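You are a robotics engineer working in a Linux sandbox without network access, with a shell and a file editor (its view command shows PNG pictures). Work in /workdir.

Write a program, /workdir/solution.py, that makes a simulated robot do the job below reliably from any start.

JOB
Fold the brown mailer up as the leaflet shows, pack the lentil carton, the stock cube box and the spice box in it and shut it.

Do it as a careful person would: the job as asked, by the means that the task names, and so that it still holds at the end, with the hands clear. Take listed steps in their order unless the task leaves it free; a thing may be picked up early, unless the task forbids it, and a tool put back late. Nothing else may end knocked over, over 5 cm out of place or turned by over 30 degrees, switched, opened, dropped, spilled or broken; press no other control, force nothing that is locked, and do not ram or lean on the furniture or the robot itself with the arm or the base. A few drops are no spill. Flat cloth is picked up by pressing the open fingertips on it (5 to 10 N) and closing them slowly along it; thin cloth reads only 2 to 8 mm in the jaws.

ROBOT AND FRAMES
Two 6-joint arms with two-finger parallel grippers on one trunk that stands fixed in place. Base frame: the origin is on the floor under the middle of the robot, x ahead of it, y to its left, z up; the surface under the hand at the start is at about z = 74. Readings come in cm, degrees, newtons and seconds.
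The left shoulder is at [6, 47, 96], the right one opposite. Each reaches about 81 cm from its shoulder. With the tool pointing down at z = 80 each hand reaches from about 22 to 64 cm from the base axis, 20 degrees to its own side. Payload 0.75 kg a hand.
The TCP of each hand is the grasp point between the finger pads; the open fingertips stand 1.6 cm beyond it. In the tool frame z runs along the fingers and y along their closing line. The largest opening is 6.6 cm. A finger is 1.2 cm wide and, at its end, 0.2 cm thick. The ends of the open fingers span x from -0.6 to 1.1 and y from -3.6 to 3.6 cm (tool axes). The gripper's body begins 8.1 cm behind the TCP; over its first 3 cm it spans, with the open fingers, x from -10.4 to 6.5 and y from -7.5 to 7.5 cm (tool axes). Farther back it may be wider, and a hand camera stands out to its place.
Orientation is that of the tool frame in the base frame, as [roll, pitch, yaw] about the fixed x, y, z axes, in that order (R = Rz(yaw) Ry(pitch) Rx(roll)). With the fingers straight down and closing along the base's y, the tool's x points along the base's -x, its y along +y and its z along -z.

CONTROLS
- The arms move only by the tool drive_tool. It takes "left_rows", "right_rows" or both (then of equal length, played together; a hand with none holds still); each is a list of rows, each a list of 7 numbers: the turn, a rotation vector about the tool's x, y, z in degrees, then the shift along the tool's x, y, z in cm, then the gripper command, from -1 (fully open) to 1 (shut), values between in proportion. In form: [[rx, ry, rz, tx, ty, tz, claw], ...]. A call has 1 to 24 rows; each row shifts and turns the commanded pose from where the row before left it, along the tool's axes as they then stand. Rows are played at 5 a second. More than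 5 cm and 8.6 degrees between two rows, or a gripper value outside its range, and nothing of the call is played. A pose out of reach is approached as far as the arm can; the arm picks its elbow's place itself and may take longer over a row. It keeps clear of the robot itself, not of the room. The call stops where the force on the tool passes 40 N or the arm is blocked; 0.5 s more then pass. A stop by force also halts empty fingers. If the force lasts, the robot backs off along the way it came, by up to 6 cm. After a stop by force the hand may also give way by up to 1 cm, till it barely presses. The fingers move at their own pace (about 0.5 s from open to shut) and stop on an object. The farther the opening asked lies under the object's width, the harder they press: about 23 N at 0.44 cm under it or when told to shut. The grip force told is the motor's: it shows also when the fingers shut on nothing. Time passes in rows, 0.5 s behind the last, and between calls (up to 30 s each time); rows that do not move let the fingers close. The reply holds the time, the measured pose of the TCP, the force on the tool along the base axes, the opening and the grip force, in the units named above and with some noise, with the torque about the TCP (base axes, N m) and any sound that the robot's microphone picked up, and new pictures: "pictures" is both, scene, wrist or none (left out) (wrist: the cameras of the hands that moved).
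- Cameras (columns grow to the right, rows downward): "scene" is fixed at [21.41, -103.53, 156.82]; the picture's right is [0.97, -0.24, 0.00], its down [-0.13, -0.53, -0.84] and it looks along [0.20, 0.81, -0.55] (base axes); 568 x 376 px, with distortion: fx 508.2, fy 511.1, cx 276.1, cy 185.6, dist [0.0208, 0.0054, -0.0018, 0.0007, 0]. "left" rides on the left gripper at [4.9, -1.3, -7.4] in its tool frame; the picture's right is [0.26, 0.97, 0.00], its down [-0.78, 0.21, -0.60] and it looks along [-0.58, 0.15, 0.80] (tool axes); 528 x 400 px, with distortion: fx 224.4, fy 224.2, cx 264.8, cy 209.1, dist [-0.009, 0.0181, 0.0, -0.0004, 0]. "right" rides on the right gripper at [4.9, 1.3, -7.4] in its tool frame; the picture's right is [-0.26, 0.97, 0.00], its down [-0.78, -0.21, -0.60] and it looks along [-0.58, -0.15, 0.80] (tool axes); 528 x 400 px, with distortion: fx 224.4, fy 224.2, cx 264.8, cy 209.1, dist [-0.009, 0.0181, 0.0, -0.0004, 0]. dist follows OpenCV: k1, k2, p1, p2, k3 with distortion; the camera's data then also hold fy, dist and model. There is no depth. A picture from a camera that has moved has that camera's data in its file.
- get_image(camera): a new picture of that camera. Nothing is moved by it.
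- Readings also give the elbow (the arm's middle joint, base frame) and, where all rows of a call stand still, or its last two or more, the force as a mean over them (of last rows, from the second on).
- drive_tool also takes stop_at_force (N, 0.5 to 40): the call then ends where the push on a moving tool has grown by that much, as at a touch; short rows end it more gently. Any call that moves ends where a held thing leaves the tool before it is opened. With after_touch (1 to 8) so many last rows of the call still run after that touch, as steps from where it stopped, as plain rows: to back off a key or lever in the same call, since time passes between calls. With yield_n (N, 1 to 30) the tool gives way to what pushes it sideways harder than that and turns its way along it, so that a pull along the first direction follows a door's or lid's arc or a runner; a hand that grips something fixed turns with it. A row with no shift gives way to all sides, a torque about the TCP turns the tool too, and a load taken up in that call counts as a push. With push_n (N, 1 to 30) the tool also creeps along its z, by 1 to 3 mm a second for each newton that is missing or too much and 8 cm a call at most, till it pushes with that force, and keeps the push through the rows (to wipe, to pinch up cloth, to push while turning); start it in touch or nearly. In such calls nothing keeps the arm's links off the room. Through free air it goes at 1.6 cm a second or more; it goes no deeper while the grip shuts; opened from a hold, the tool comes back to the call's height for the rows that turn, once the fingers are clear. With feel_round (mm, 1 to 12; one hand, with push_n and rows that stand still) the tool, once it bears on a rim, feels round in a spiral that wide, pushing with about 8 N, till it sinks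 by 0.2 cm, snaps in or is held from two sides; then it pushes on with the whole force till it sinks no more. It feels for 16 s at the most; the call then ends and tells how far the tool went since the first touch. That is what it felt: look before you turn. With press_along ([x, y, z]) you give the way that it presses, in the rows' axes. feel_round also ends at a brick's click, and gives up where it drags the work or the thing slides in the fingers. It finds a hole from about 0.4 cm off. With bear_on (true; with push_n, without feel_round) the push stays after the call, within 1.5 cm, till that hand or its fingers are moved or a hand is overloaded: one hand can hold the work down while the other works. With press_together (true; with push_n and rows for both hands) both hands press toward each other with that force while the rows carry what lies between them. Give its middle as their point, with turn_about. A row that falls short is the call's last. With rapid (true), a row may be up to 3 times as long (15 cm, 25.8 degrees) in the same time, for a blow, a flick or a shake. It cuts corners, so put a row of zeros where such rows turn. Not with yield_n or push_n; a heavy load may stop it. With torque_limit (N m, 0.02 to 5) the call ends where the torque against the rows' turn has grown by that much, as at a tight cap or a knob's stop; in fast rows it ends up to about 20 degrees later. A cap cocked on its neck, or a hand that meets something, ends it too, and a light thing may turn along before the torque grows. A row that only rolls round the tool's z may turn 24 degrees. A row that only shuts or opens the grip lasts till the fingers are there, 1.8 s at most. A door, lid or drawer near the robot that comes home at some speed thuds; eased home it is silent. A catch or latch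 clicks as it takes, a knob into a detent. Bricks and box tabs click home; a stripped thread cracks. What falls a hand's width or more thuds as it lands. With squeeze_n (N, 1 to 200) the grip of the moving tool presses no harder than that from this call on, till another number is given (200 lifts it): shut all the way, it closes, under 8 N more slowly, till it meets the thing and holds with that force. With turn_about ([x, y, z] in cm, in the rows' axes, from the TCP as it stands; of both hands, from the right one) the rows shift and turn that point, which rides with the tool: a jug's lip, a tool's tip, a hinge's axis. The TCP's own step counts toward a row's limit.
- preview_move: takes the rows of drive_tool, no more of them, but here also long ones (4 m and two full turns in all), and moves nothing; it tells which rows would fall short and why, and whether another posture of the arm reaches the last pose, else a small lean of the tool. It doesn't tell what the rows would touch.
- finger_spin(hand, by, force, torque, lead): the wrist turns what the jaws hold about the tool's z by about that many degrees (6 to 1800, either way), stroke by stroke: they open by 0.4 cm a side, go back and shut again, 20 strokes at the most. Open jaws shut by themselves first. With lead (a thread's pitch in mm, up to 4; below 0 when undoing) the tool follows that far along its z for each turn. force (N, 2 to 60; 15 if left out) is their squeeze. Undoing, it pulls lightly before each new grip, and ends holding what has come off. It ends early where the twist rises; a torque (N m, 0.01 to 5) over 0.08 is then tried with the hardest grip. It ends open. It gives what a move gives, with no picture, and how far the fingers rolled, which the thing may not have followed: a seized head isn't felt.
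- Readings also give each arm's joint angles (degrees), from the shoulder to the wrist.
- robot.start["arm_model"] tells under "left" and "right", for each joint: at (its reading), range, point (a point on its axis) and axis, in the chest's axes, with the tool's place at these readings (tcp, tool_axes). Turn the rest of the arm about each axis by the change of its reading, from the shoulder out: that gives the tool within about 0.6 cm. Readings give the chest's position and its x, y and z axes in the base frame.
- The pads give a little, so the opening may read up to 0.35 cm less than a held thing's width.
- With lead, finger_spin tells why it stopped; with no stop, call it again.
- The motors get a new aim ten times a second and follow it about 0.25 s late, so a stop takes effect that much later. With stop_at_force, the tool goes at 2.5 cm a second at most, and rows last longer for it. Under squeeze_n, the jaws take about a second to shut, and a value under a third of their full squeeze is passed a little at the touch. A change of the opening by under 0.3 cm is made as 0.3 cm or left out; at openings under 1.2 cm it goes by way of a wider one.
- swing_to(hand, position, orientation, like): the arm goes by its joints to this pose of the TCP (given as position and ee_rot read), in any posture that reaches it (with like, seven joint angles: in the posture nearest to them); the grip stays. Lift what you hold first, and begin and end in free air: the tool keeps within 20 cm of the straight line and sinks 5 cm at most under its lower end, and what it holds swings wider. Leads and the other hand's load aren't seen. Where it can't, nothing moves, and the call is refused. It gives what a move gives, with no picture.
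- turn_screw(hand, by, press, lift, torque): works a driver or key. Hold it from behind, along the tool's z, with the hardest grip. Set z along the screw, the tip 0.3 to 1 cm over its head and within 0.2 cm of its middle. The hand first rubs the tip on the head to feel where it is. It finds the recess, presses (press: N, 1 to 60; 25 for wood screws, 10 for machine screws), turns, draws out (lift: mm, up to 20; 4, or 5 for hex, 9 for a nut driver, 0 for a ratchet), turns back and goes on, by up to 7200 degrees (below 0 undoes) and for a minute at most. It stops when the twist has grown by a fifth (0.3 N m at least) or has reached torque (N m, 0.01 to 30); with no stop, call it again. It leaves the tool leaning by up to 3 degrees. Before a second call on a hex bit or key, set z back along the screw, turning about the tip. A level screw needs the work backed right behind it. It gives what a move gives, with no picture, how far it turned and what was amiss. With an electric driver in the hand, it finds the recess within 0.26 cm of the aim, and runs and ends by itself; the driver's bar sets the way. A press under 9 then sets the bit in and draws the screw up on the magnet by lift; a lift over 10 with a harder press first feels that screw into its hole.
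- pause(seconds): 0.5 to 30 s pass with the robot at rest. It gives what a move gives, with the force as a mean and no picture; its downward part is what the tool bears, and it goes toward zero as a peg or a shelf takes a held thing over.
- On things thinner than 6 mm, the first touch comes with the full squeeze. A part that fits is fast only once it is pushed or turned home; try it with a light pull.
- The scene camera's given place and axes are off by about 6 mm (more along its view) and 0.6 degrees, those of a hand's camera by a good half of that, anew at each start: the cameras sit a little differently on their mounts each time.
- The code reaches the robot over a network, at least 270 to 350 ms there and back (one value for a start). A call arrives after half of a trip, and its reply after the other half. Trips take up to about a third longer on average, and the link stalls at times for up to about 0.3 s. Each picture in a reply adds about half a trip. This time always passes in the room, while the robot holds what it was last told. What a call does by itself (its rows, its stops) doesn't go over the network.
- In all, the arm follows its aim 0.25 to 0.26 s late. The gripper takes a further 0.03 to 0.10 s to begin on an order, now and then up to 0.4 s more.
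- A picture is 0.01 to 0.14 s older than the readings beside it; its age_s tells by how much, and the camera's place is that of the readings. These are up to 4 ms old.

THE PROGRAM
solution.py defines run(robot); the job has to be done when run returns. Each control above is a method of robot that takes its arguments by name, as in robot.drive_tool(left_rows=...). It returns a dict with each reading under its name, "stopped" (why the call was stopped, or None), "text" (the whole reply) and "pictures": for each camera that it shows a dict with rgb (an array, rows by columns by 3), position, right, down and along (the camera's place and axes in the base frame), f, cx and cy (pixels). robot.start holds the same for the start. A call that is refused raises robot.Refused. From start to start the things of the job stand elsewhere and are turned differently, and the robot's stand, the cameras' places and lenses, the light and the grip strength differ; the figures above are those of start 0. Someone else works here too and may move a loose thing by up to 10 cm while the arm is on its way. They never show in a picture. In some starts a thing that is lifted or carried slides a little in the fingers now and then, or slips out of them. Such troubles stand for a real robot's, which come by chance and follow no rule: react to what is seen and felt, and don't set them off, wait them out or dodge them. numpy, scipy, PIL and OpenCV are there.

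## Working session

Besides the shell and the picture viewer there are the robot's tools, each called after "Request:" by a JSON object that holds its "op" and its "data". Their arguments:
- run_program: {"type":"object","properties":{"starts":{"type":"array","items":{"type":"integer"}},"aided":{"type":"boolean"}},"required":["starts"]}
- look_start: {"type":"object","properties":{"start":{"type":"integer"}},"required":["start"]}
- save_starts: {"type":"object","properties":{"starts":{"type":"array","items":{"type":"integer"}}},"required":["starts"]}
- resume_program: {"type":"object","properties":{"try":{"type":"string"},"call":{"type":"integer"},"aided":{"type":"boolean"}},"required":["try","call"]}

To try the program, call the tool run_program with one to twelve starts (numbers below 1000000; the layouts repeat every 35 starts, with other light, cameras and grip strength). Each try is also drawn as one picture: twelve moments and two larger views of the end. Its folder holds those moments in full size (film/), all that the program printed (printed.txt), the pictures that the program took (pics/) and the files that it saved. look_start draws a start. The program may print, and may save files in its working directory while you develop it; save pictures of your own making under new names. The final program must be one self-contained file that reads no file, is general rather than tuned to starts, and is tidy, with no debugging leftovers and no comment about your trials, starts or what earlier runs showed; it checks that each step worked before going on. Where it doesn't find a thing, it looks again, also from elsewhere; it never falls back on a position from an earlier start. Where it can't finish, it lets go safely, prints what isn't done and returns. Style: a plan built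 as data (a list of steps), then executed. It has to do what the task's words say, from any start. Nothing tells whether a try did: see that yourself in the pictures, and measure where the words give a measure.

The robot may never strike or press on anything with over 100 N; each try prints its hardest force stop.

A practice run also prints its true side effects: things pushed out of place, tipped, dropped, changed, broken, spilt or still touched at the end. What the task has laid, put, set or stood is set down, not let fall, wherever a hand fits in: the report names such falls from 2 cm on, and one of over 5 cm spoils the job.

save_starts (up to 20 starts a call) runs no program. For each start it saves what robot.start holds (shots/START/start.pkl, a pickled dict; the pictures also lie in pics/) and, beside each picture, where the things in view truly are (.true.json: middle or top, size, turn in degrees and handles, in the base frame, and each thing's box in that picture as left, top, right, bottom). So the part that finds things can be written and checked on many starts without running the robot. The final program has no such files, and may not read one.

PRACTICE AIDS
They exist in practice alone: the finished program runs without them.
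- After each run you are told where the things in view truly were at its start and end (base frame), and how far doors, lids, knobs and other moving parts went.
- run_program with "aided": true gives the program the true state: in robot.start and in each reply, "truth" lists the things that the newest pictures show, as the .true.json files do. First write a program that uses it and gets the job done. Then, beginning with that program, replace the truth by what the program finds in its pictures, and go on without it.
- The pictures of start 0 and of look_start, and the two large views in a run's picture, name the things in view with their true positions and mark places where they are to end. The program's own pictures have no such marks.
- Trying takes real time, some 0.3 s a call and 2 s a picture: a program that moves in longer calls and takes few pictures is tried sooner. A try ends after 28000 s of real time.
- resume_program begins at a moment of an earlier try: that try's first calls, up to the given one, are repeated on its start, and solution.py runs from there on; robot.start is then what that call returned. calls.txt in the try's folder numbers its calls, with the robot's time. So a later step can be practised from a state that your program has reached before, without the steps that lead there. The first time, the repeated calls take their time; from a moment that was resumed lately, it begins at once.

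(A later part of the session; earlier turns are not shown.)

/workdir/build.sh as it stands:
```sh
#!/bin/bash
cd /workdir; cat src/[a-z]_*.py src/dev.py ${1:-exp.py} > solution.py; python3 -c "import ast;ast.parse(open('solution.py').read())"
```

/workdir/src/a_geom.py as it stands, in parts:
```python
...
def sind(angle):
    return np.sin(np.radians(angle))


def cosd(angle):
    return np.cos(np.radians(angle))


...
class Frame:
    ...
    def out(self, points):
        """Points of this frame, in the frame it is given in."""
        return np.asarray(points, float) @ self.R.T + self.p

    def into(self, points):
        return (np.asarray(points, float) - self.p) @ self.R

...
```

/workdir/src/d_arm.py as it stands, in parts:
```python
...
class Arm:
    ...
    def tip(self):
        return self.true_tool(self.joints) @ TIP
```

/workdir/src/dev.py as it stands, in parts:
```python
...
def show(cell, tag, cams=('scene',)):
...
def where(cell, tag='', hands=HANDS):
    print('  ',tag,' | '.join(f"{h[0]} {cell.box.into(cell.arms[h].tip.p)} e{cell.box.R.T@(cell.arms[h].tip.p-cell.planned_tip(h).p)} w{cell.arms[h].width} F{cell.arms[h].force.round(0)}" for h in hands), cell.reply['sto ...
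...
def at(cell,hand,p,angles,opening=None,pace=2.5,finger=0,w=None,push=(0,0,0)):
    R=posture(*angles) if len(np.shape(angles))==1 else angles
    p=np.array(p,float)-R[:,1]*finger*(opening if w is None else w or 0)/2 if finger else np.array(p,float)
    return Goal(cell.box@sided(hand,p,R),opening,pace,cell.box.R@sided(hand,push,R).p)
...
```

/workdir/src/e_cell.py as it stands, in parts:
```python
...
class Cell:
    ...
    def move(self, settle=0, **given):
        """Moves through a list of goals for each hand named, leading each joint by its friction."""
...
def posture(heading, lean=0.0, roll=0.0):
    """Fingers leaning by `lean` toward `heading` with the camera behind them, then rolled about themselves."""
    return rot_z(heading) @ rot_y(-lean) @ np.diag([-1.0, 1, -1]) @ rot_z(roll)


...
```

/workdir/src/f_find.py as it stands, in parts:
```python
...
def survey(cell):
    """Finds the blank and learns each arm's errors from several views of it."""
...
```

Request:
{"op": "run_program", "data": {"starts": [0], "aided": true}}

```text
start 0: the program ran to its end; ended at 116 s after 78 calls; force stops 0; side effects: soup box is still touched; picture: runs/009_start0/film.png
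truly, at the start (base frame, cm): brown mailer middle [33.6, -3.4, 74.1], turned -93.0 degrees; lentil carton middle [42.2, 25.1, 74.9], turned -101.0 degrees; brown mailer inside top [34.0, -3.4, 74.3], turned -93.0 degrees; stock cube box middle [47.4, 14.7, 74.9], turned -113.0 degrees; spice box middle [50.0, -24.7, 74.9], turned -76.0 degrees; brown mailer right outer wall middle [33.0, -16.1, 74.1], turned to -0.0 degrees (shut 90.0, open 0.0); brown mailer right wall top middle [32.8, -19.4, 74.1], turned to 0.0 degrees (shut 90.0, open 0.0); brown mailer right back ear middle [41.7, -15.9, 74.1], turned to 0.0 degrees (shut 90.0, open 0.0); brown mailer back wall middle [42.4, -3.8, 74.1], turned to -0.0 degrees (shut 90.0, open 0.0); brown mailer right front ear middle [24.4, -15.0, 74.1], turned to -0.0 degrees (shut 90.0, open 0.0); brown mailer front wall middle [24.9, -2.9, 74.1], turned to 0.0 degrees (shut 90.0, open 0.0); brown mailer right inner wall middle [32.7, -22.5, 74.1], turned to 0.0 degrees (shut 90.0, open 0.0); brown mailer left wall top middle [34.4, 12.6, 74.1], turned to 0.0 degrees (shut 90.0, open 0.0); brown mailer left outer wall middle [34.3, 9.3, 74.1], turned to -0.0 degrees (shut 90.0, open 0.0); brown mailer left inner wall middle [34.6, 15.8, 74.1], turned to 0.0 degrees (shut 90.0, open 0.0); brown mailer right lid wing middle [50.6, -15.1, 74.1], turned to 0.0 degrees (shut 90.0, open 0.0)
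truly, at the end (base frame, cm): brown mailer middle [33.7, -3.6, 74.1], turned -93.0 degrees; lentil carton middle [42.9, 24.8, 74.9], turned -100.0 degrees; brown mailer inside top [34.1, -3.6, 74.3], turned -93.0 degrees; stock cube box middle [47.4, 14.7, 74.9], turned -113.0 degrees; spice box middle [50.0, -24.7, 74.9], turned -76.0 degrees; brown mailer left inner wall middle [34.8, 15.5, 74.3], turned to 1.2 degrees (shut 90.0, open 0.0); brown mailer right outer wall middle [33.0, -16.4, 74.2], turned to 0.0 degrees (shut 90.0, open 0.0); brown mailer front wall middle [25.0, -3.1, 74.2], turned to 0.1 degrees (shut 90.0, open 0.0); brown mailer back wall middle [42.5, -4.1, 74.1], turned to 0.0 degrees (shut 90.0, open 0.0); brown mailer left wall top middle [34.6, 12.3, 74.2], turned to 1.1 degrees (shut 90.0, open 0.0); brown mailer right front ear middle [24.4, -15.2, 74.2], turned to 0.0 degrees (shut 90.0, open 0.0); brown mailer right back ear middle [41.7, -16.2, 74.2], turned to 0.0 degrees (shut 90.0, open 0.0); brown mailer right wall top middle [32.9, -19.6, 74.2], turned to -0.0 degrees (shut 90.0, open 0.0); brown mailer left outer wall middle [34.4, 9.1, 74.2], turned to 0.4 degrees (shut 90.0, open 0.0); brown mailer right inner wall middle [32.7, -22.8, 74.2], turned to -0.0 degrees (shut 90.0, open 0.0); brown mailer left front ear middle [25.7, 8.9, 74.2], turned to -0.0 degrees (shut 90.0, open 0.0)
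truly, parts that move: brown mailer right outer wall turns from 90 (shut) to 0 (open) degrees: -0 at the start, -0 to 0.1 on the way, 0 at the end; brown mailer right wall top turns from 90 (shut) to 0 (open) degrees: 0 at the start, 0 to 0 on the way, -0 at the end; brown mailer right back ear turns from 90 (shut) to 0 (open) degrees: 0 at the start, 0 to 0 on the way, 0 at the end; brown mailer back wall turns from 90 (shut) to 0 (open) degrees: -0 at the start, -0 to -0 on the way, 0 at the end; brown mailer right front ear turns from 90 (shut) to 0 (open) degrees: -0 at the start, -0 to -0 on the way, 0 at the end; brown mailer front wall turns from 90 (shut) to 0 (open) degrees: 0 at the start, 0 to 0.1 on the way, 0.1 at the end; brown mailer right inner wall turns from 90 (shut) to 0 (open) degrees: 0 at the start, 0 to 0 on the way, -0 at the end; brown mailer left wall top turns from 90 (shut) to 0 (open) degrees: 0 at the start, -0.2 to 3.4 on the way, 1.1 at the end
   hold r [-0.02 -4.05  0.3 ] e[-0.02 -0.05 -0.1 ] w6.59 F[ 1.  2. 15.] 
   8 down [-0.01 22.58  0.01] [-3.4  4.5  3.3]
   8 push [-0.02 21.91  0.01] [-6.1 12.4  6.3]
   8 push [ 0.01 21.87  0.01] [-7.3 16.1  5.8]
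[8] box [33.7, -3.5, 74.1] -3 t0 
   8 lift [ 0.15 21.76  0.61] [ 0.8  6.  -5.8]
[8] box [33.7, -3.5, 74.1] -3 t0 Lo=2
   8 in [ 0.17 21.72  0.62] [-6.7 16.4  2.5]
[8] box [33.7, -3.5, 74.1] -3 t0 Lo=2
[out] box [33.7, -3.6, 74.1] -3 t0 
   25 down [ 0.06 22.5   0.1 ] [-4.   3.5  6.3]
   25 push [-0.04 21.63  0.1 ] [-3.8  9.4  2. ]
   25 push [-0.04 21.62  0.11] [-5.  11.7  1.9]
[25] box [33.7, -3.6, 74.1] -3 t0 
   25 lift [ 0.   21.56  0.98] [-0.2  4.7 -5.1]
[25] box [33.7, -3.6, 74.1] -3 t0 Lo=4 Lt=2 Li=2
   25 in [ 0.04 21.54  0.73] [-6.4 11.2  3.1]
[25] box [33.7, -3.6, 74.1] -3 t0 Lo=2 Lt=2 Li=2
[out] box [33.7, -3.6, 74.1] -3 t0 Lt=1 Li=1
   45 down [ 0.24 22.44  0.15] [-5.3  4.9  8.9]
   45 push [ 0.03 21.45  0.19] [-3.7  5.2  4. ]
   45 push [-0.8  20.34  0.34] [-3.9  3.9  2.6]
[45] box [33.7, -3.6, 74.1] -3 t0 Lo=5 Lt=2 Li=2
   45 lift [-0.79 20.77  1.09] [ 4.8 -2.5 -6.5]
[45] box [33.7, -3.6, 74.1] -3 t0 Lo=6 Lt=3 Li=2
   45 in [-0.43 20.33  0.99] [-3.8  3.7  2.7]
[45] box [33.7, -3.6, 74.1] -3 t0 Lo=6 Lt=3 Li=3
[out] box [33.7, -3.6, 74.1] -3 t0 Lt=1 Li=1
   58 down [ 0.18 22.57  0.12] [-5.9  4.6 10. ]
   58 push [-0.33 20.85  0.18] [-3.1  2.   4. ]
   58 push [-0.74 20.28  0.21] [-5.1  1.2  2.9]
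[58] box [33.7, -3.6, 74.1] -3 t0 Lo=3 Lt=2 Li=2
   58 lift [-0.95 20.87  0.96] [ 1.4 -1.  -4.1]
[58] box [33.7, -3.6, 74.1] -3 t0 Lo=5 Lt=2 Li=2
   58 in [-0.27 20.09  1.26] [-4.2  3.   3.4]
[58] box [33.7, -3.6, 74.1] -3 t0 Lo=7 Lt=3 Li=3
[out] box [33.7, -3.6, 74.1] -3 t0 Lt=1 Li=1
```

```bash
cd /workdir; cat > exp.py <<'E'
def experiment(cell):
    survey(cell)
    L=lambda *a,**k:at(cell,'left',*a,**k); R=lambda *a,**k:at(cell,'right',*a,**k)
    H=(90,20,0)
    cell.move(right=[R((0,-6,1.2),H,6.6)],settle=0.1)
    cell.move(right=[R((0,-6,0.5),H,pace=0.3),R((0,-6,0.5),H,push=(0,0,-14))]); where(cell,'hold',['right'])
    lean=48
    A=(90,lean,90); f=1 if posture(*A)[2,1]<0 else -1
    G=lambda y,z,**k:L((0,y,z),A,6.6,finger=f,**k)
    def wh(t):
        a=cell.arms['left']; print('  ',lean,t,cell.box.into(a.tip.out([0,-f*3.3,0])),a.force)
    cell.move(left=[G(-23,6),G(-23,0.8)],settle=0.1)
    cell.move(left=[G(-22.8,0.1,pace=0.3),G(-22.8,0.1,push=(0,0,-3))]); wh('down')
    for F in (2,4,6,8,10):
        cell.move(left=[G(-21.8,0.1,pace=0.2,push=(0,F,-3))]); wh(F)
        if cell.box.into(cell.arms['left'].tip.out([0,-f*3.3,0]))[1]<21.1: break
    show(cell,lean,('left',))
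    cell.move(left=[G(-20,0.5,pace=0.3),G(-19.5,2,pace=0.5),G(-18,5,pace=0.5)]); show(cell,'up',('left','scene'))
    cell.move(left=[G(-18,2,pace=0.5),G(-24,2,pace=1)]); show(cell,'out',('scene',))
    B=(90,50,90)
    cell.move(left=[L((0,-24,0.6),B,0)],settle=0.2)
    cell.move(left=[L((0,-19,0.6),B,pace=1),L((0,-15,2.5),B,pace=1)]);show(cell,'in',('scene',))
    for a in (60,90,120,150):
        B=(90,50,90)
        arc=lambda a,r=4.5:(0,-9.82-r*cosd(a)-0.3*sind(a),0.15+r*sind(a)-0.3*cosd(a))
        cell.move(left=[L(arc(t),B,pace=1) for t in np.linspace(35,a,5)]); where(cell,a,['left']); show(cell,a)
        cell.move(left=[L(arc(t),B,pace=1) for t in np.linspace(a,20,5)]); show(cell,'rel')
    cell.robot.pause(seconds=20); show(cell,'later')
E
./build.sh
```

```text
(no output)
```

Request:
{"op": "run_program", "data": {"starts": [0], "aided": true}}

```text
start 0: the program ran to its end; ended at 115 s after 59 calls; force stops 0; side effects: soup box is still touched; picture: runs/010_start0/film.png
truly, at the start (base frame, cm): brown mailer middle [33.6, -3.4, 74.1], turned -93.0 degrees; lentil carton middle [42.2, 25.1, 74.9], turned -101.0 degrees; brown mailer inside top [34.0, -3.4, 74.3], turned -93.0 degrees; stock cube box middle [47.4, 14.7, 74.9], turned -113.0 degrees; spice box middle [50.0, -24.7, 74.9], turned -76.0 degrees; brown mailer right outer wall middle [33.0, -16.1, 74.1], turned to -0.0 degrees (shut 90.0, open 0.0); brown mailer right wall top middle [32.8, -19.4, 74.1], turned to 0.0 degrees (shut 90.0, open 0.0); brown mailer right back ear middle [41.7, -15.9, 74.1], turned to 0.0 degrees (shut 90.0, open 0.0); brown mailer back wall middle [42.4, -3.8, 74.1], turned to -0.0 degrees (shut 90.0, open 0.0); brown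 mailer right front ear middle [24.4, -15.0, 74.1], turned to -0.0 degrees (shut 90.0, open 0.0); brown mailer front wall middle [24.9, -2.9, 74.1], turned to 0.0 degrees (shut 90.0, open 0.0); brown mailer right inner wall middle [32.7, -22.5, 74.1], turned to 0.0 degrees (shut 90.0, open 0.0); brown mailer left wall top middle [34.4, 12.6, 74.1], turned to 0.0 degrees (shut 90.0, open 0.0); brown mailer left outer wall middle [34.3, 9.3, 74.1], turned to -0.0 degrees (shut 90.0, open 0.0); brown mailer left inner wall middle [34.6, 15.8, 74.1], turned to 0.0 degrees (shut 90.0, open 0.0); brown mailer right lid wing middle [50.6, -15.1, 74.1], turned to 0.0 degrees (shut 90.0, open 0.0)
truly, at the end (base frame, cm): brown mailer middle [34.5, -5.1, 74.1], turned -94.0 degrees; lentil carton middle [42.9, 25.0, 74.9], turned -98.0 degrees; brown mailer inside top [34.9, -5.1, 74.3], turned -94.0 degrees; stock cube box middle [47.4, 14.7, 74.9], turned -113.0 degrees; spice box middle [50.0, -24.7, 74.9], turned -76.0 degrees; brown mailer left wall top middle [35.5, 7.1, 79.8], turned to 1.0 degrees (shut 90.0, open 0.0); brown mailer left outer wall middle [35.4, 5.8, 76.8], turned to 67.0 degrees (shut 90.0, open 0.0); brown mailer right outer wall middle [33.6, -17.8, 74.2], turned to 0.1 degrees (shut 90.0, open 0.0); brown mailer left inner wall middle [35.5, 7.5, 83.0], turned to 17.0 degrees (shut 90.0, open 0.0); brown mailer left front ear middle [26.8, 7.6, 74.2], turned to 0.0 degrees (shut 90.0, open 0.0); brown mailer back wall middle [43.3, -5.8, 74.1], turned to 0.0 degrees (shut 90.0, open 0.0); brown mailer front wall middle [25.8, -4.5, 74.2], turned to 0.2 degrees (shut 90.0, open 0.0); brown mailer right wall top middle [33.4, -21.1, 74.2], turned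 to -0.0 degrees (shut 90.0, open 0.0); brown mailer right back ear middle [42.3, -17.8, 74.2], turned to 0.2 degrees (shut 90.0, open 0.0); brown mailer right front ear middle [25.0, -16.5, 74.2], turned to 0.2 degrees (shut 90.0, open 0.0); brown mailer left back ear middle [44.1, 6.3, 74.2], turned to 0.0 degrees (shut 90.0, open 0.0)
truly, parts that move: brown mailer right outer wall turns from 90 (shut) to 0 (open) degrees: -0 at the start, -0 to 0.1 on the way, 0.1 at the end; brown mailer right wall top turns from 90 (shut) to 0 (open) degrees: 0 at the start, 0 to 0 on the way, -0 at the end; brown mailer right back ear turns from 90 (shut) to 0 (open) degrees: 0 at the start, 0 to 0.3 on the way, 0.2 at the end; brown mailer back wall turns from 90 (shut) to 0 (open) degrees: -0 at the start, -0 to -0 on the way, 0 at the end; brown mailer right front ear turns from 90 (shut) to 0 (open) degrees: -0 at the start, -0 to 0.2 on the way, 0.2 at the end; brown mailer front wall turns from 90 (shut) to 0 (open) degrees: 0 at the start, 0 to 0.2 on the way, 0.2 at the end; brown mailer right inner wall turns from 90 (shut) to 0 (open) degrees: 0 at the start, 0 to 0 on the way, -0 at the end; brown mailer left wall top turns from 90 (shut) to 0 (open) degrees: 0 at the start, -1.3 to 12.2 on the way, 1 at the end
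   hold r [ 0.23 -5.92  0.46] e[ 0.23  0.08 -0.04] w6.59 F[-3. -2.  9.] 
   48 down [ 0.1  22.61  0.15] [-5.6  4.3  6.5]
   48 2 [ 0.37 22.26  0.15] [-4.3  6.1  3.2]
   48 4 [ 0.4  21.92  0.17] [-5.   8.7  5.4]
   48 6 [ 0.41 21.9   0.18] [-1.5 10.   3.9]
   48 8 [ 0.41 21.89  0.18] [-1.  11.2  3.8]
   48 10 [ 0.26 21.82  0.18] [-2.1 13.5  4.3]
[48] box [33.6, -3.5, 74.1] -3 t0 
[up] box [33.8, -3.8, 74.1] -3 t0 Lt=-1 Li=15
[out] box [33.8, -3.8, 74.1] -3 t0 Lt=-1 Li=15
[in] box [34.5, -5.2, 74.1] -4 t0 Lo=13 Lt=12 Li=38
   60 l [ 0.85 13.22  4.07] e[0.85 0.89 0.17] w0.0 F[-4. 11.  1.] 
[60] box [34.6, -5.2, 74.1] -4 t0 Lo=39 Lt=4 Li=22
[rel] box [34.6, -5.2, 74.1] -4 t0 Lo=26 Lt=4 Li=23
   90 l [ 0.47 10.43  4.53] e[ 0.47  0.31 -0.12] w0.0 F[-4.  6.  4.] 
[90] box [34.6, -5.2, 74.1] -4 t0 Lo=65 Lt=1 Li=17
[rel] box [34.6, -5.2, 74.1] -4 t0 Lo=32 Lt=1 Li=17
   120 l [0.39 7.91 4.32] e[0.39 0.08 0.12] w0.0 F[-4.  7.  4.] 
[120] box [34.6, -5.2, 74.1] -4 t0 Lo=96 Lt=1 Li=17
[rel] box [34.6, -5.2, 74.1] -4 t0 Lo=48 Lt=1 Li=17
   150 l [0.51 6.14 2.98] e[0.51 0.06 0.32] w0.0 F[-4.  5.  6.] 
[150] box [34.6, -5.2, 74.1] -4 t0 Lo=130 Lt=1 Li=17
[rel] box [34.6, -5.2, 74.1] -4 t0 Lo=67 Lt=1 Li=17
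[later] box [34.5, -5.1, 74.1] -4 t0 Lo=67 Lt=1 Li=17
```

```bash
cd /workdir && ls && wc -l src/*.py && cat build.sh && cat src/a_geom.py src/b_model.py
```

```text
T0.npy
T1.npy
build.sh
exp.py
fing.py
lib0.py
mont.py
mv0.py
outline.py
outline2.py
pics
rgb1.npy
runs
shots
solution.py
src
start0
t1.py
t2.py
t3.py
v
  105 src/a_geom.py
   99 src/b_model.py
  171 src/c_cam.py
   96 src/d_arm.py
   38 src/dev.py
  137 src/e_cell.py
  115 src/f_find.py
  761 total
#!/bin/bash
cd /workdir; cat src/[a-z]_*.py src/dev.py ${1:-exp.py} > solution.py; python3 -c "import ast;ast.parse(open('solution.py').read())"
"""Fold a roll-end mailer, pack three small boxes in it and shut it, with two soft arms.

Lengths are in cm and angles in degrees.  The mailer's frame has its origin on the table under the
middle of the floor panel, x toward the lid, y to the left and z up.
"""
import cv2
import numpy as np
from scipy.ndimage import map_coordinates

TABLE = 74.0
HANDS = ("left", "right")
SIDE = {"left": 1, "right": -1}


class Failed(Exception):
    """A step could not be done."""


# ---------------------------------------------------------------- geometry

def vec(*values):
    return np.array(values, float)


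def unit(v):
    v = np.asarray(v, float)
    return v / np.linalg.norm(v, axis=-1, keepdims=True)


def sind(angle):
    return np.sin(np.radians(angle))


def cosd(angle):
    return np.cos(np.radians(angle))


def turn(rotvec):
    """The rotation matrix of a rotation vector in degrees."""
    return cv2.Rodrigues(np.radians(np.asarray(rotvec, float)))[0]


def rotvec(matrix):
    return np.degrees(cv2.Rodrigues(np.ascontiguousarray(matrix))[0].ravel())


def rot_x(angle):
    return turn([angle, 0, 0])


def rot_y(angle):
    return turn([0, angle, 0])


def rot_z(angle):
    return turn([0, 0, angle])


def nearest_rotation(matrix):
    u, _, vt = np.linalg.svd(np.asarray(matrix, float))
    return u @ vt


class Frame:
    """A place with three axes."""

    def __init__(self, p=(0, 0, 0), R=None):
        self.p = np.asarray(p, float)
        self.R = np.eye(3) if R is None else R

    def __matmul__(self, other):
        return Frame(self.p + self.R @ other.p, self.R @ other.R)

    def inverse(self):
        return Frame(-self.R.T @ self.p, self.R.T)

    def out(self, points):
        """Points of this frame, in the frame it is given in."""
        return np.asarray(points, float) @ self.R.T + self.p

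    def into(self, points):
        return (np.asarray(points, float) - self.p) @ self.R

    def nudged(self, six):
        """Shifted by the first three numbers and turned by the last three, in its own axes."""
        return self @ Frame(six[:3], turn(six[3:]))

    def toward(self, other, share):
        return Frame(self.p + share * (other.p - self.p), self.R @ turn(share * rotvec(self.R.T @ other.R)))


def on_table(x, y, yaw):
    return Frame([x, y, TABLE], rot_z(yaw))


def least_squares(residuals, x, rounds=4):
    """Gauss-Newton steps; returns the solution and its information matrix."""
    x = np.array(x, float)
    for _ in range(rounds):
        r = residuals(x)
        J = np.array([residuals(x + 1e-4 * e) - r for e in np.eye(len(x))]).T / 1e-4
        information = J.T @ J
        x -= np.linalg.solve(information + 1e-9 * np.eye(len(x)), J.T @ r)
    return x, information


# ---------------------------------------------------------------- the mailer

CARD = 0.3


def both_halves(half):
    return half + [(x, -y) for x, y in reversed(half)]


def make_panels():
    """name: (parent, a point of the crease, its axis, outline), all as the blank lies flat."""
    panels = {
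        "floor": (None, None, None, both_halves([(-5.9, 9.82), (5.9, 9.82)])),
        "front": ("floor", (-5.9, 0), (0, 1, 0), both_halves([(-10.65, 0.3), (-11.05, 0.87), (-11.68, 1.05),
                                                             (-11.68, 9.5), (-5.9, 9.5)])),
        "back": ("floor", (5.9, 0), (0, -1, 0), both_halves([(5.9, 9.5), (11.7, 9.5)])),
        "lid": ("back", (11.7, 0), (0, -1, 0), both_halves([(11.7, 8.72), (23.18, 8.72)])),
        "flap": ("lid", (23.18, 0), (0, -1, 0), both_halves([(23.18, 8.25), (26.1, 8.25), (27.06, 8.05),
                                                            (27.72, 7.63), (28.17, 6.97), (28.4, 5.94)])),
    }
    ear = [(6.35, 9.5), (6.35, 14.7), (6.72, 15.03), (9.93, 15.03), (11.3, 12.55), (11.5, 9.5)]
    wing = [(12.1, 8.72), (12.3, 9.64), (12.77, 10.5), (13.76, 11.59), (15.4, 12.78), (16.97, 13.63),
            (20.83, 13.6), (22.55, 8.72)]
    for hand, s in SIDE.items():
        for name, parent, crease, outline in (
                ("front ear", "front", 9.5, [(-x, y) for x, y in ear]),
                ("back ear", "back", 9.5, ear),
                ("outer", "floor", 9.82, [(-6.02, 9.82), (-6.02, 15.63), (6.02, 15.63), (6.02, 9.82)]),
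                ("top", hand + " outer", 15.63, [(-5.68, 15.63), (-5.68, 16.32), (5.68, 16.32), (5.68, 15.63)]),
                ("inner", hand + " top", 16.32, [(-5.66, 16.32), (-5.33, 21.97), (5.33, 21.97), (5.66, 16.32)]),
                ("wing", "lid", 8.72, wing)):
            panels[f"{hand} {name}"] = (parent, (0, s * crease), (s, 0, 0), [(x, s * y) for x, y in outline])
    return panels


PANELS = make_panels()
TABS = [(x, s * 22.1) for x in (-3.1, 3.1) for s in (1, -1)]


def panel_frames(angles):
    """For each panel, the frame that takes its points from the flat blank to where they are now."""
    frames = {}
    for name, (parent, point, axis, _) in PANELS.items():
        if parent is None:
            frames[name] = Frame()
        else:
            R = turn(angles.get(name, 0.0) * np.array(axis))
            pivot = vec(*point, CARD / 2)
            frames[name] = frames[parent] @ Frame(pivot - R @ pivot, R)
    return frames


def outline_raster(outline, scale=20):
    raster = np.zeros((50 * scale, 50 * scale), np.uint8)
    cv2.fillPoly(raster, [np.round((np.array(outline) + (15, 25)) * scale * 16).astype(np.int32)], 1, shift=4)
    return raster > 0


RASTERS = {name: outline_raster(panel[3]) for name, panel in PANELS.items()}


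def in_panel(name, points):
    """Which points of the flat blank lie in this panel."""
    index = np.clip(np.round((points[..., :2] + (15, 25)) * 20), 0, 999).astype(int)
    return RASTERS[name][index[..., 1], index[..., 0]]


def panel_edges(name, step=0.45):
    """Points along a panel's outline, with the outward direction at each."""
    outline = np.c_[PANELS[name][3], np.full(len(PANELS[name][3]), CARD / 2)]
    points, outward = [], []
    for a, b in zip(outline, np.roll(outline, -1, axis=0)):
        count = max(1, int(np.linalg.norm(b - a) / step))
        normal = unit(np.cross(b - a, [0, 0, 1]))
        if in_panel(name, (a + b) / 2 + 0.15 * normal):
            normal = -normal
        for share in (np.arange(count) + 0.5) / count:
            point = a + share * (b - a)
            if not any(abs(point[0] - x) < 1.5 and abs(point[1] - y) < 0.3 for x, y in TABS):
                points.append(point)
                outward.append(normal)
    return np.array(points), np.array(outward)


EDGES = {name: panel_edges(name) for name in PANELS}


def first_hit(frames, origin, rays):
    """How far along each ray the first panel lies (inf for none), and that panel's number."""
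    depth = np.full(rays.shape[:-1], np.inf)
    which = np.full(rays.shape[:-1], -1)
    for number, (name, frame) in enumerate(frames.items()):
        start, along = frame.into(origin), rays @ frame.R
        t = (CARD / 2 - start[2]) / np.where(abs(along[..., 2]) < 1e-6, 1e-6, along[..., 2])
        hit = (t > 0) & (t < depth) & in_panel(name, start + t[..., None] * along)
        depth[hit], which[hit] = t[hit], number
    return depth, which
```

```bash
cd /workdir && cat src/c_cam.py src/d_arm.py
```

```text
# ---------------------------------------------------------------- pictures

class Picture:
    """A picture with its lens.  Its frame (x right, y down, z along) is the best estimate so far."""

    def __init__(self, data, frame, hand=None, joints=None):
        self.rgb = np.asarray(data["rgb"], np.float32)
        self.focal = vec(data["f"], data.get("fy", data["f"]))
        self.centre = vec(data["cx"], data["cy"])
        self.dist = np.array(data.get("dist", np.zeros(5)), float)
        self.frame, self.hand, self.joints = frame, hand, joints
        self.size = vec(self.rgb.shape[1], self.rgb.shape[0])
        self.grey = self.rgb.mean(axis=2)
        self.warmth = (self.rgb[..., 0] - self.rgb[..., 2]) / (self.grey + 15)
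        self.green = (self.rgb[..., 1] - (self.rgb[..., 0] + self.rgb[..., 2]) / 2) / (self.grey + 15)
        black = (self.rgb[..., 0] < 85) & (self.rgb[..., 0] - self.rgb[..., 2] < 12 + 0.3 * self.grey)
        robot = cv2.morphologyEx(black.astype(np.uint8), cv2.MORPH_OPEN, np.ones((6, 6), np.uint8))
        self.free = 1.0 - cv2.dilate(robot, np.ones((7, 7), np.uint8))
        self.cool, self.warm = self.table_and_card_warmth()

    def table_and_card_warmth(self):
        """The two colours that fill the work area, under this camera's colour cast."""
        pixels = np.stack(np.meshgrid(np.arange(4, self.size[0], 5), np.arange(4, self.size[1], 5)), axis=-1)
        spots = self.on_level(pixels, TABLE)
        warmth = self.sample(self.warmth, pixels)
        use = ((abs(spots[..., 0] - 41) < 23) & (abs(spots[..., 1]) < 34) & (self.sample(self.grey, pixels) > 105)
               & (abs(self.sample(self.green, pixels)) < 0.07) & (abs(warmth - 0.12) < 0.35))
        warmth, cool, warm = warmth[use], -0.04, 0.26
        for _ in range(4):
            low = warmth < cool + 0.14
            cool = np.median(warmth[low]) if low.sum() > 25 else cool
            warm = np.percentile(warmth[~low], 35) if (~low).sum() > 25 else cool + 0.3
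        return cool, float(np.clip(warm, cool + 0.2, cool + 0.36))

    def on_level(self, pixels, z):
        rays = self.rays(pixels) @ self.frame.R.T
        return self.frame.p + rays * ((z - self.frame.p[2]) / np.minimum(rays[..., 2:], -1e-3))

    def project(self, points, frame=None):
        q = (frame or self.frame).into(points)
        xy = q[..., :2] / np.maximum(q[..., 2:], 0.5)
        xy = xy / np.maximum(1, np.linalg.norm(xy, axis=-1, keepdims=True) / 2.0)
        x, y = xy[..., 0], xy[..., 1]
        k1, k2, p1, p2, k3 = self.dist
        r2 = x * x + y * y
        radial = 1 + r2 * (k1 + r2 * (k2 + r2 * k3))
        bent = np.stack([x * radial + 2 * p1 * x * y + p2 * (r2 + 2 * x * x),
                         y * radial + 2 * p2 * x * y + p1 * (r2 + 2 * y * y)], axis=-1)
        return np.where(q[..., 2:] > 0.5, bent * self.focal + self.centre, -1000.0)

    def rays(self, pixels):
        """Unit directions through these pixels, in the camera's axes."""
        pixels = np.asarray(pixels, float)
        plain = ((pixels - self.centre) / self.focal).reshape(-1, 1, 2)
        xy = cv2.undistortPoints(plain, np.eye(3), self.dist).reshape(pixels.shape)
        return unit(np.concatenate([xy, np.ones_like(xy[..., :1])], axis=-1))

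    def inside(self, pixels, margin=3):
        return ((pixels > margin) & (pixels < self.size - 1 - margin)).all(axis=-1)

    @staticmethod
    def sample(image, pixels):
        return map_coordinates(image, [pixels[..., 1], pixels[..., 0]], order=1, mode="nearest")

    def normals(self, points, tangents, outward, frame=None):
        """Pixels of edge points, and the unit normals of the edge there that point outward."""
        pixels = self.project(points, frame)
        along = self.project(points + 0.01 * tangents, frame) - pixels + 1e-9
        normal = unit(along[:, ::-1] * (1, -1))
        side = ((self.project(points + 0.01 * outward, frame) - pixels) * normal).sum(axis=1)
        return pixels, normal * np.where(side < 0, -1, 1)[:, None]


def given_frame(data):
    return Frame(data["position"], nearest_rotation(np.array([data["right"], data["down"], data["along"]]).T))


def find_steps(profiles, offsets, width, allowed=None):
    """Where each profile falls most steeply (to a fraction of a sample), and by how much."""
    total = np.cumsum(np.pad(profiles, ((0, 0), (width + 1, width)), mode="edge"), axis=1)
    n = profiles.shape[1]
    fall = (total[:, width:width + n] - total[:, :n] - total[:, 2 * width + 1:] + total[:, width + 1:width + 1 + n]) / width
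    score = fall * (1 - 0.35 * (offsets / offsets[-1]) ** 2)
    best = np.clip((score if allowed is None else np.where(allowed, score, -1e3)).argmax(axis=1), 1, n - 2)
    rows = np.arange(len(best))
    a, b, c = (fall[rows, best + k] for k in (-1, 0, 1))
    fraction = np.clip((a - c) / (2 * np.minimum(a - 2 * b + c, -1e-9)), -1, 1)
    peak = (b >= a) & (b >= c) & (True if allowed is None else allowed[rows, best])
    return offsets[best] + fraction * (offsets[1] - offsets[0]), np.where(peak, b, 0.0)


def finger_edges(opening):
    """Points on the outline of both fingers as a hand camera sees it, in the tool's frame."""
    points, tangents, outward = [], [], []
    for s in (-1, 1):
        near, far, back, pad, middle = (vec(x, s * (opening / 2 + y), z) for x, y, z in (
            (0.892, 0.034, 1.737), (-0.094, -0.005, 1.643), (1.708, 1.663, -2.2), (-1.56, 0.383, -2.6),
            (0.3, 0.5, -0.5)))
        for a, b, shares in ((near, far, np.linspace(0.2, 0.8, 6)), (near, back, np.linspace(0.05, 0.95, 12)),
                             (far, pad, np.linspace(0.05, 0.95, 12))):
            for share in shares:
                points.append(a + share * (b - a))
                tangents.append(unit(b - a))
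                outward.append(unit(points[-1] - middle))
    return np.array(points), np.array(tangents), np.array(outward)


def fit_mount(picture, mount, opening):
    """Where the camera truly sits on the hand, from the dark fingers in its picture."""
    points, tangents, outward = finger_edges(opening)
    spread = vec(0.3, 0.3, 0.35, 0.22, 0.22, 0.22)
    change = np.zeros(6)
    for reach in (32, 24, 14, 8, 4, 3):
        pixels, normal = picture.normals(points, tangents, outward, mount.nudged(change))
        offsets = np.arange(-reach, reach + 0.1, 0.5)
        grey = picture.sample(picture.grey, pixels[:, None] + offsets[:, None] * normal[:, None])
        dark = np.roll(grey, 5, axis=1) < 80
        shift, fall = find_steps(-grey, offsets, 3, dark if reach > 4 else None)
        seen = pixels + shift[:, None] * normal
        weight = (fall > 25) / 0.4

        def gaps(x):
            return ((picture.project(points, mount.nudged(x)) - seen) * normal).sum(axis=1)
        for _ in range(3):
            robust = weight / np.sqrt(1 + (gaps(change) / (0.2 * reach)) ** 2)
            change, _ = least_squares(lambda x: np.r_[gaps(x) * robust, x / spread], change, 1)
    return mount.nudged(change), np.mean((weight > 0) & (abs(gaps(change)) < 1))


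def skyline(picture, box, angles):
    """The edge points of the mailer that this picture should show against the background."""
    frames = panel_frames(angles)
    eye = box.into(picture.frame.p)
    names, flat, points, tangents, outward = [], [], [], [], []
    for name, frame in frames.items():
        edge, normal = EDGES[name]
        names += [name] * len(edge)
        tangent = np.cross(normal, [0, 0, 1])
        sight = unit(edge - frame.into(eye))
        across = unit(np.cross(sight, tangent))
        across *= np.where((across * normal).sum(axis=1) < 0, -1, 1)[:, None]
        facing = (sight * normal).sum(axis=1) < 0
        lift = np.sign(across[:, 2]) * np.where(facing, 0.25, 1.0) * CARD / 2
        flat.append(edge + lift[:, None] * vec(0, 0, 1))
        points.append(frame.out(flat[-1]))
        tangents.append(tangent @ frame.R.T)
        outward.append(across @ frame.R.T)
    flat, points, tangents, outward = map(np.concatenate, (flat, points, tangents, outward))
    distance = np.linalg.norm(points - eye, axis=1)
    keep = picture.inside(picture.project(box.out(points)))
    for gap in (0.25, 0.6):
        keep &= np.isinf(first_hit(frames, eye, unit(points + gap * outward - eye))[0])
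    keep &= abs(first_hit(frames, eye, unit(points - 0.3 * outward - eye))[0] - distance) < 3
    return np.array(names)[keep], flat[keep], points[keep], tangents[keep], outward[keep]


def measure_skyline(picture, box, angles, reach):
    """Looks along the edge normals for the step from brown card to the cooler background."""
    names, flat, points, tangents, outward = skyline(picture, box, angles)
    if not len(names):
        return names, flat, np.zeros((0, 2)), np.zeros((0, 2))
    pixels, normal = picture.normals(box.out(points), tangents @ box.R.T, outward @ box.R.T)
    offsets = np.arange(-reach - 1, reach + 1.1, 0.5)
    line = pixels[:, None] + offsets[:, None] * normal[:, None]
    warmth = picture.sample(picture.warmth, line)
    clear = (picture.sample(picture.free, line) > 0.99) & picture.inside(line)
    shift, fall = find_steps(np.clip(warmth, picture.cool, picture.warm), offsets, 4, clear)
    good = fall > 0.4 * (picture.warm - picture.cool)
    return names[good], flat[good], (pixels + shift[:, None] * normal)[good], normal[good]


# ---------------------------------------------------------------- arms

JOINTS = [0, 1, 3, 4, 5, 6]
TIP = Frame([0.4, 0, 1.68])
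WIDEST = 6.6
FRICTION_LAG = vec(0.1, 0.72, 0.6, 0.25, 0.3, 0.2)
FRICTION_BIAS = vec(0, 0.2, 0, 0.15, 0.08, 0)
STIFFNESS = vec(110, 670, 575, 200, 95, 26)


def read_frame(reply, hand):
    roll, pitch, yaw = reply[hand + "_ee_rot"]
    return Frame(reply[hand + "_position"], rot_z(yaw) @ rot_y(pitch) @ rot_x(roll))


class Arm:
    """The kinematics of one arm, and what has been learnt about how far its readings are off."""

    def __init__(self, hand, start):
        model = start["arm_model"][hand]
        chest = Frame(start["chest position"], nearest_rotation(np.array(start["chest axes"]).T))
        self.hand = hand
        self.rest = np.array(model["at"])[JOINTS]
        self.limits = np.array(model["range"])[JOINTS]
        self.points = chest.out(np.array(model["point"])[JOINTS])
        self.axes = unit(np.array(model["axis"])[JOINTS] @ chest.R.T)
        self.rest_tool = chest @ Frame(model["tcp"], nearest_rotation(np.array(model["tool_axes"]).T))
        self.errors = np.zeros(12)
        self.joints = self.rest
        self.read(start)
        self.mount = self.nominal(self.joints).inverse() @ given_frame(start["pictures"][hand])
        self.command = read_frame(start, hand)
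        self.aim = self.joints.copy()
        self.lag = np.zeros(6)
        self.push = np.zeros(3)
        self.opening = WIDEST

    def read(self, reply):
        guess = np.array(reply[self.hand + "_joint angles"])[JOINTS]
        exact, _ = self.solve(read_frame(reply, self.hand), guess)
        self.joints = exact if abs(exact - guess).max() < 1 else guess
        self.width = reply[self.hand + "_width"]
        self.force = np.array(reply[self.hand + "_wrist_force"])

    def chain(self, joints):
        frame, points, axes = Frame(), [], []
        for point, axis, angle in zip(self.points, self.axes, joints - self.rest):
            points.append(frame.out(point))
            axes.append(frame.R @ axis)
            R = turn(axis * angle)
            frame = frame @ Frame(point - R @ point, R)
        return frame @ self.rest_tool, np.array(points), np.array(axes)

    def nominal(self, joints):
        return self.chain(joints)[0]

    def solve(self, tool, joints):
        """Joint angles near the given ones that put the tool there, and by how much they miss."""
        for _ in range(60):
            now, points, axes = self.chain(joints)
            miss = np.r_[tool.p - now.p, 20 * np.radians(rotvec(tool.R @ now.R.T))]
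            if np.linalg.norm(miss) < 0.003:
                break
            J = np.r_[np.cross(axes, now.p - points).T, 20 * axes.T]
            step = np.degrees(np.linalg.solve(J.T @ J + 0.3 * np.eye(6), J.T @ miss))
            joints = np.clip(joints + step * min(1, 15 / abs(step).max()), *self.limits.T)
        return joints, np.linalg.norm(miss)

    def slip(self, joints, errors):
        """True minus read joint angles: an offset for each, and a sag that grows with the lever of the hand."""
        tool, points, axes = self.chain(joints)
        lever = np.cross(tool.out([0, 0, -10]) - points, [0, 0, -1])
        sag = np.zeros(6)
        sag[[1, 2, 4]] = errors[6:9] * ((lever * axes).sum(axis=1)[[1, 2, 4]] / (50, 30, 10))
        return errors[:6] + sag

    def true_tool(self, joints, errors=None):
        errors = self.errors if errors is None else errors
        return self.nominal(joints + self.slip(joints, errors)) @ Frame(errors[9:12])

    def joints_for(self, tip, near):
        """The readings at which the fingertips truly stand there."""
        true, miss = self.solve(tip @ TIP.inverse() @ Frame(-self.errors[9:12]), near + self.slip(near, self.errors))
        return true - self.slip(true - self.errors[:6], self.errors), miss

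    def command_for(self, joints, lag, push):
        """The pose to ask for, so that the soft joints come to these angles and the tips push with that force."""
        tool, points, axes = self.chain(joints)
        give = np.cross(axes, tool.out(TIP.p) - points) @ push / STIFFNESS
        return self.nominal(joints + lag - FRICTION_BIAS + give)

    @property
    def tip(self):
        return self.true_tool(self.joints) @ TIP
```

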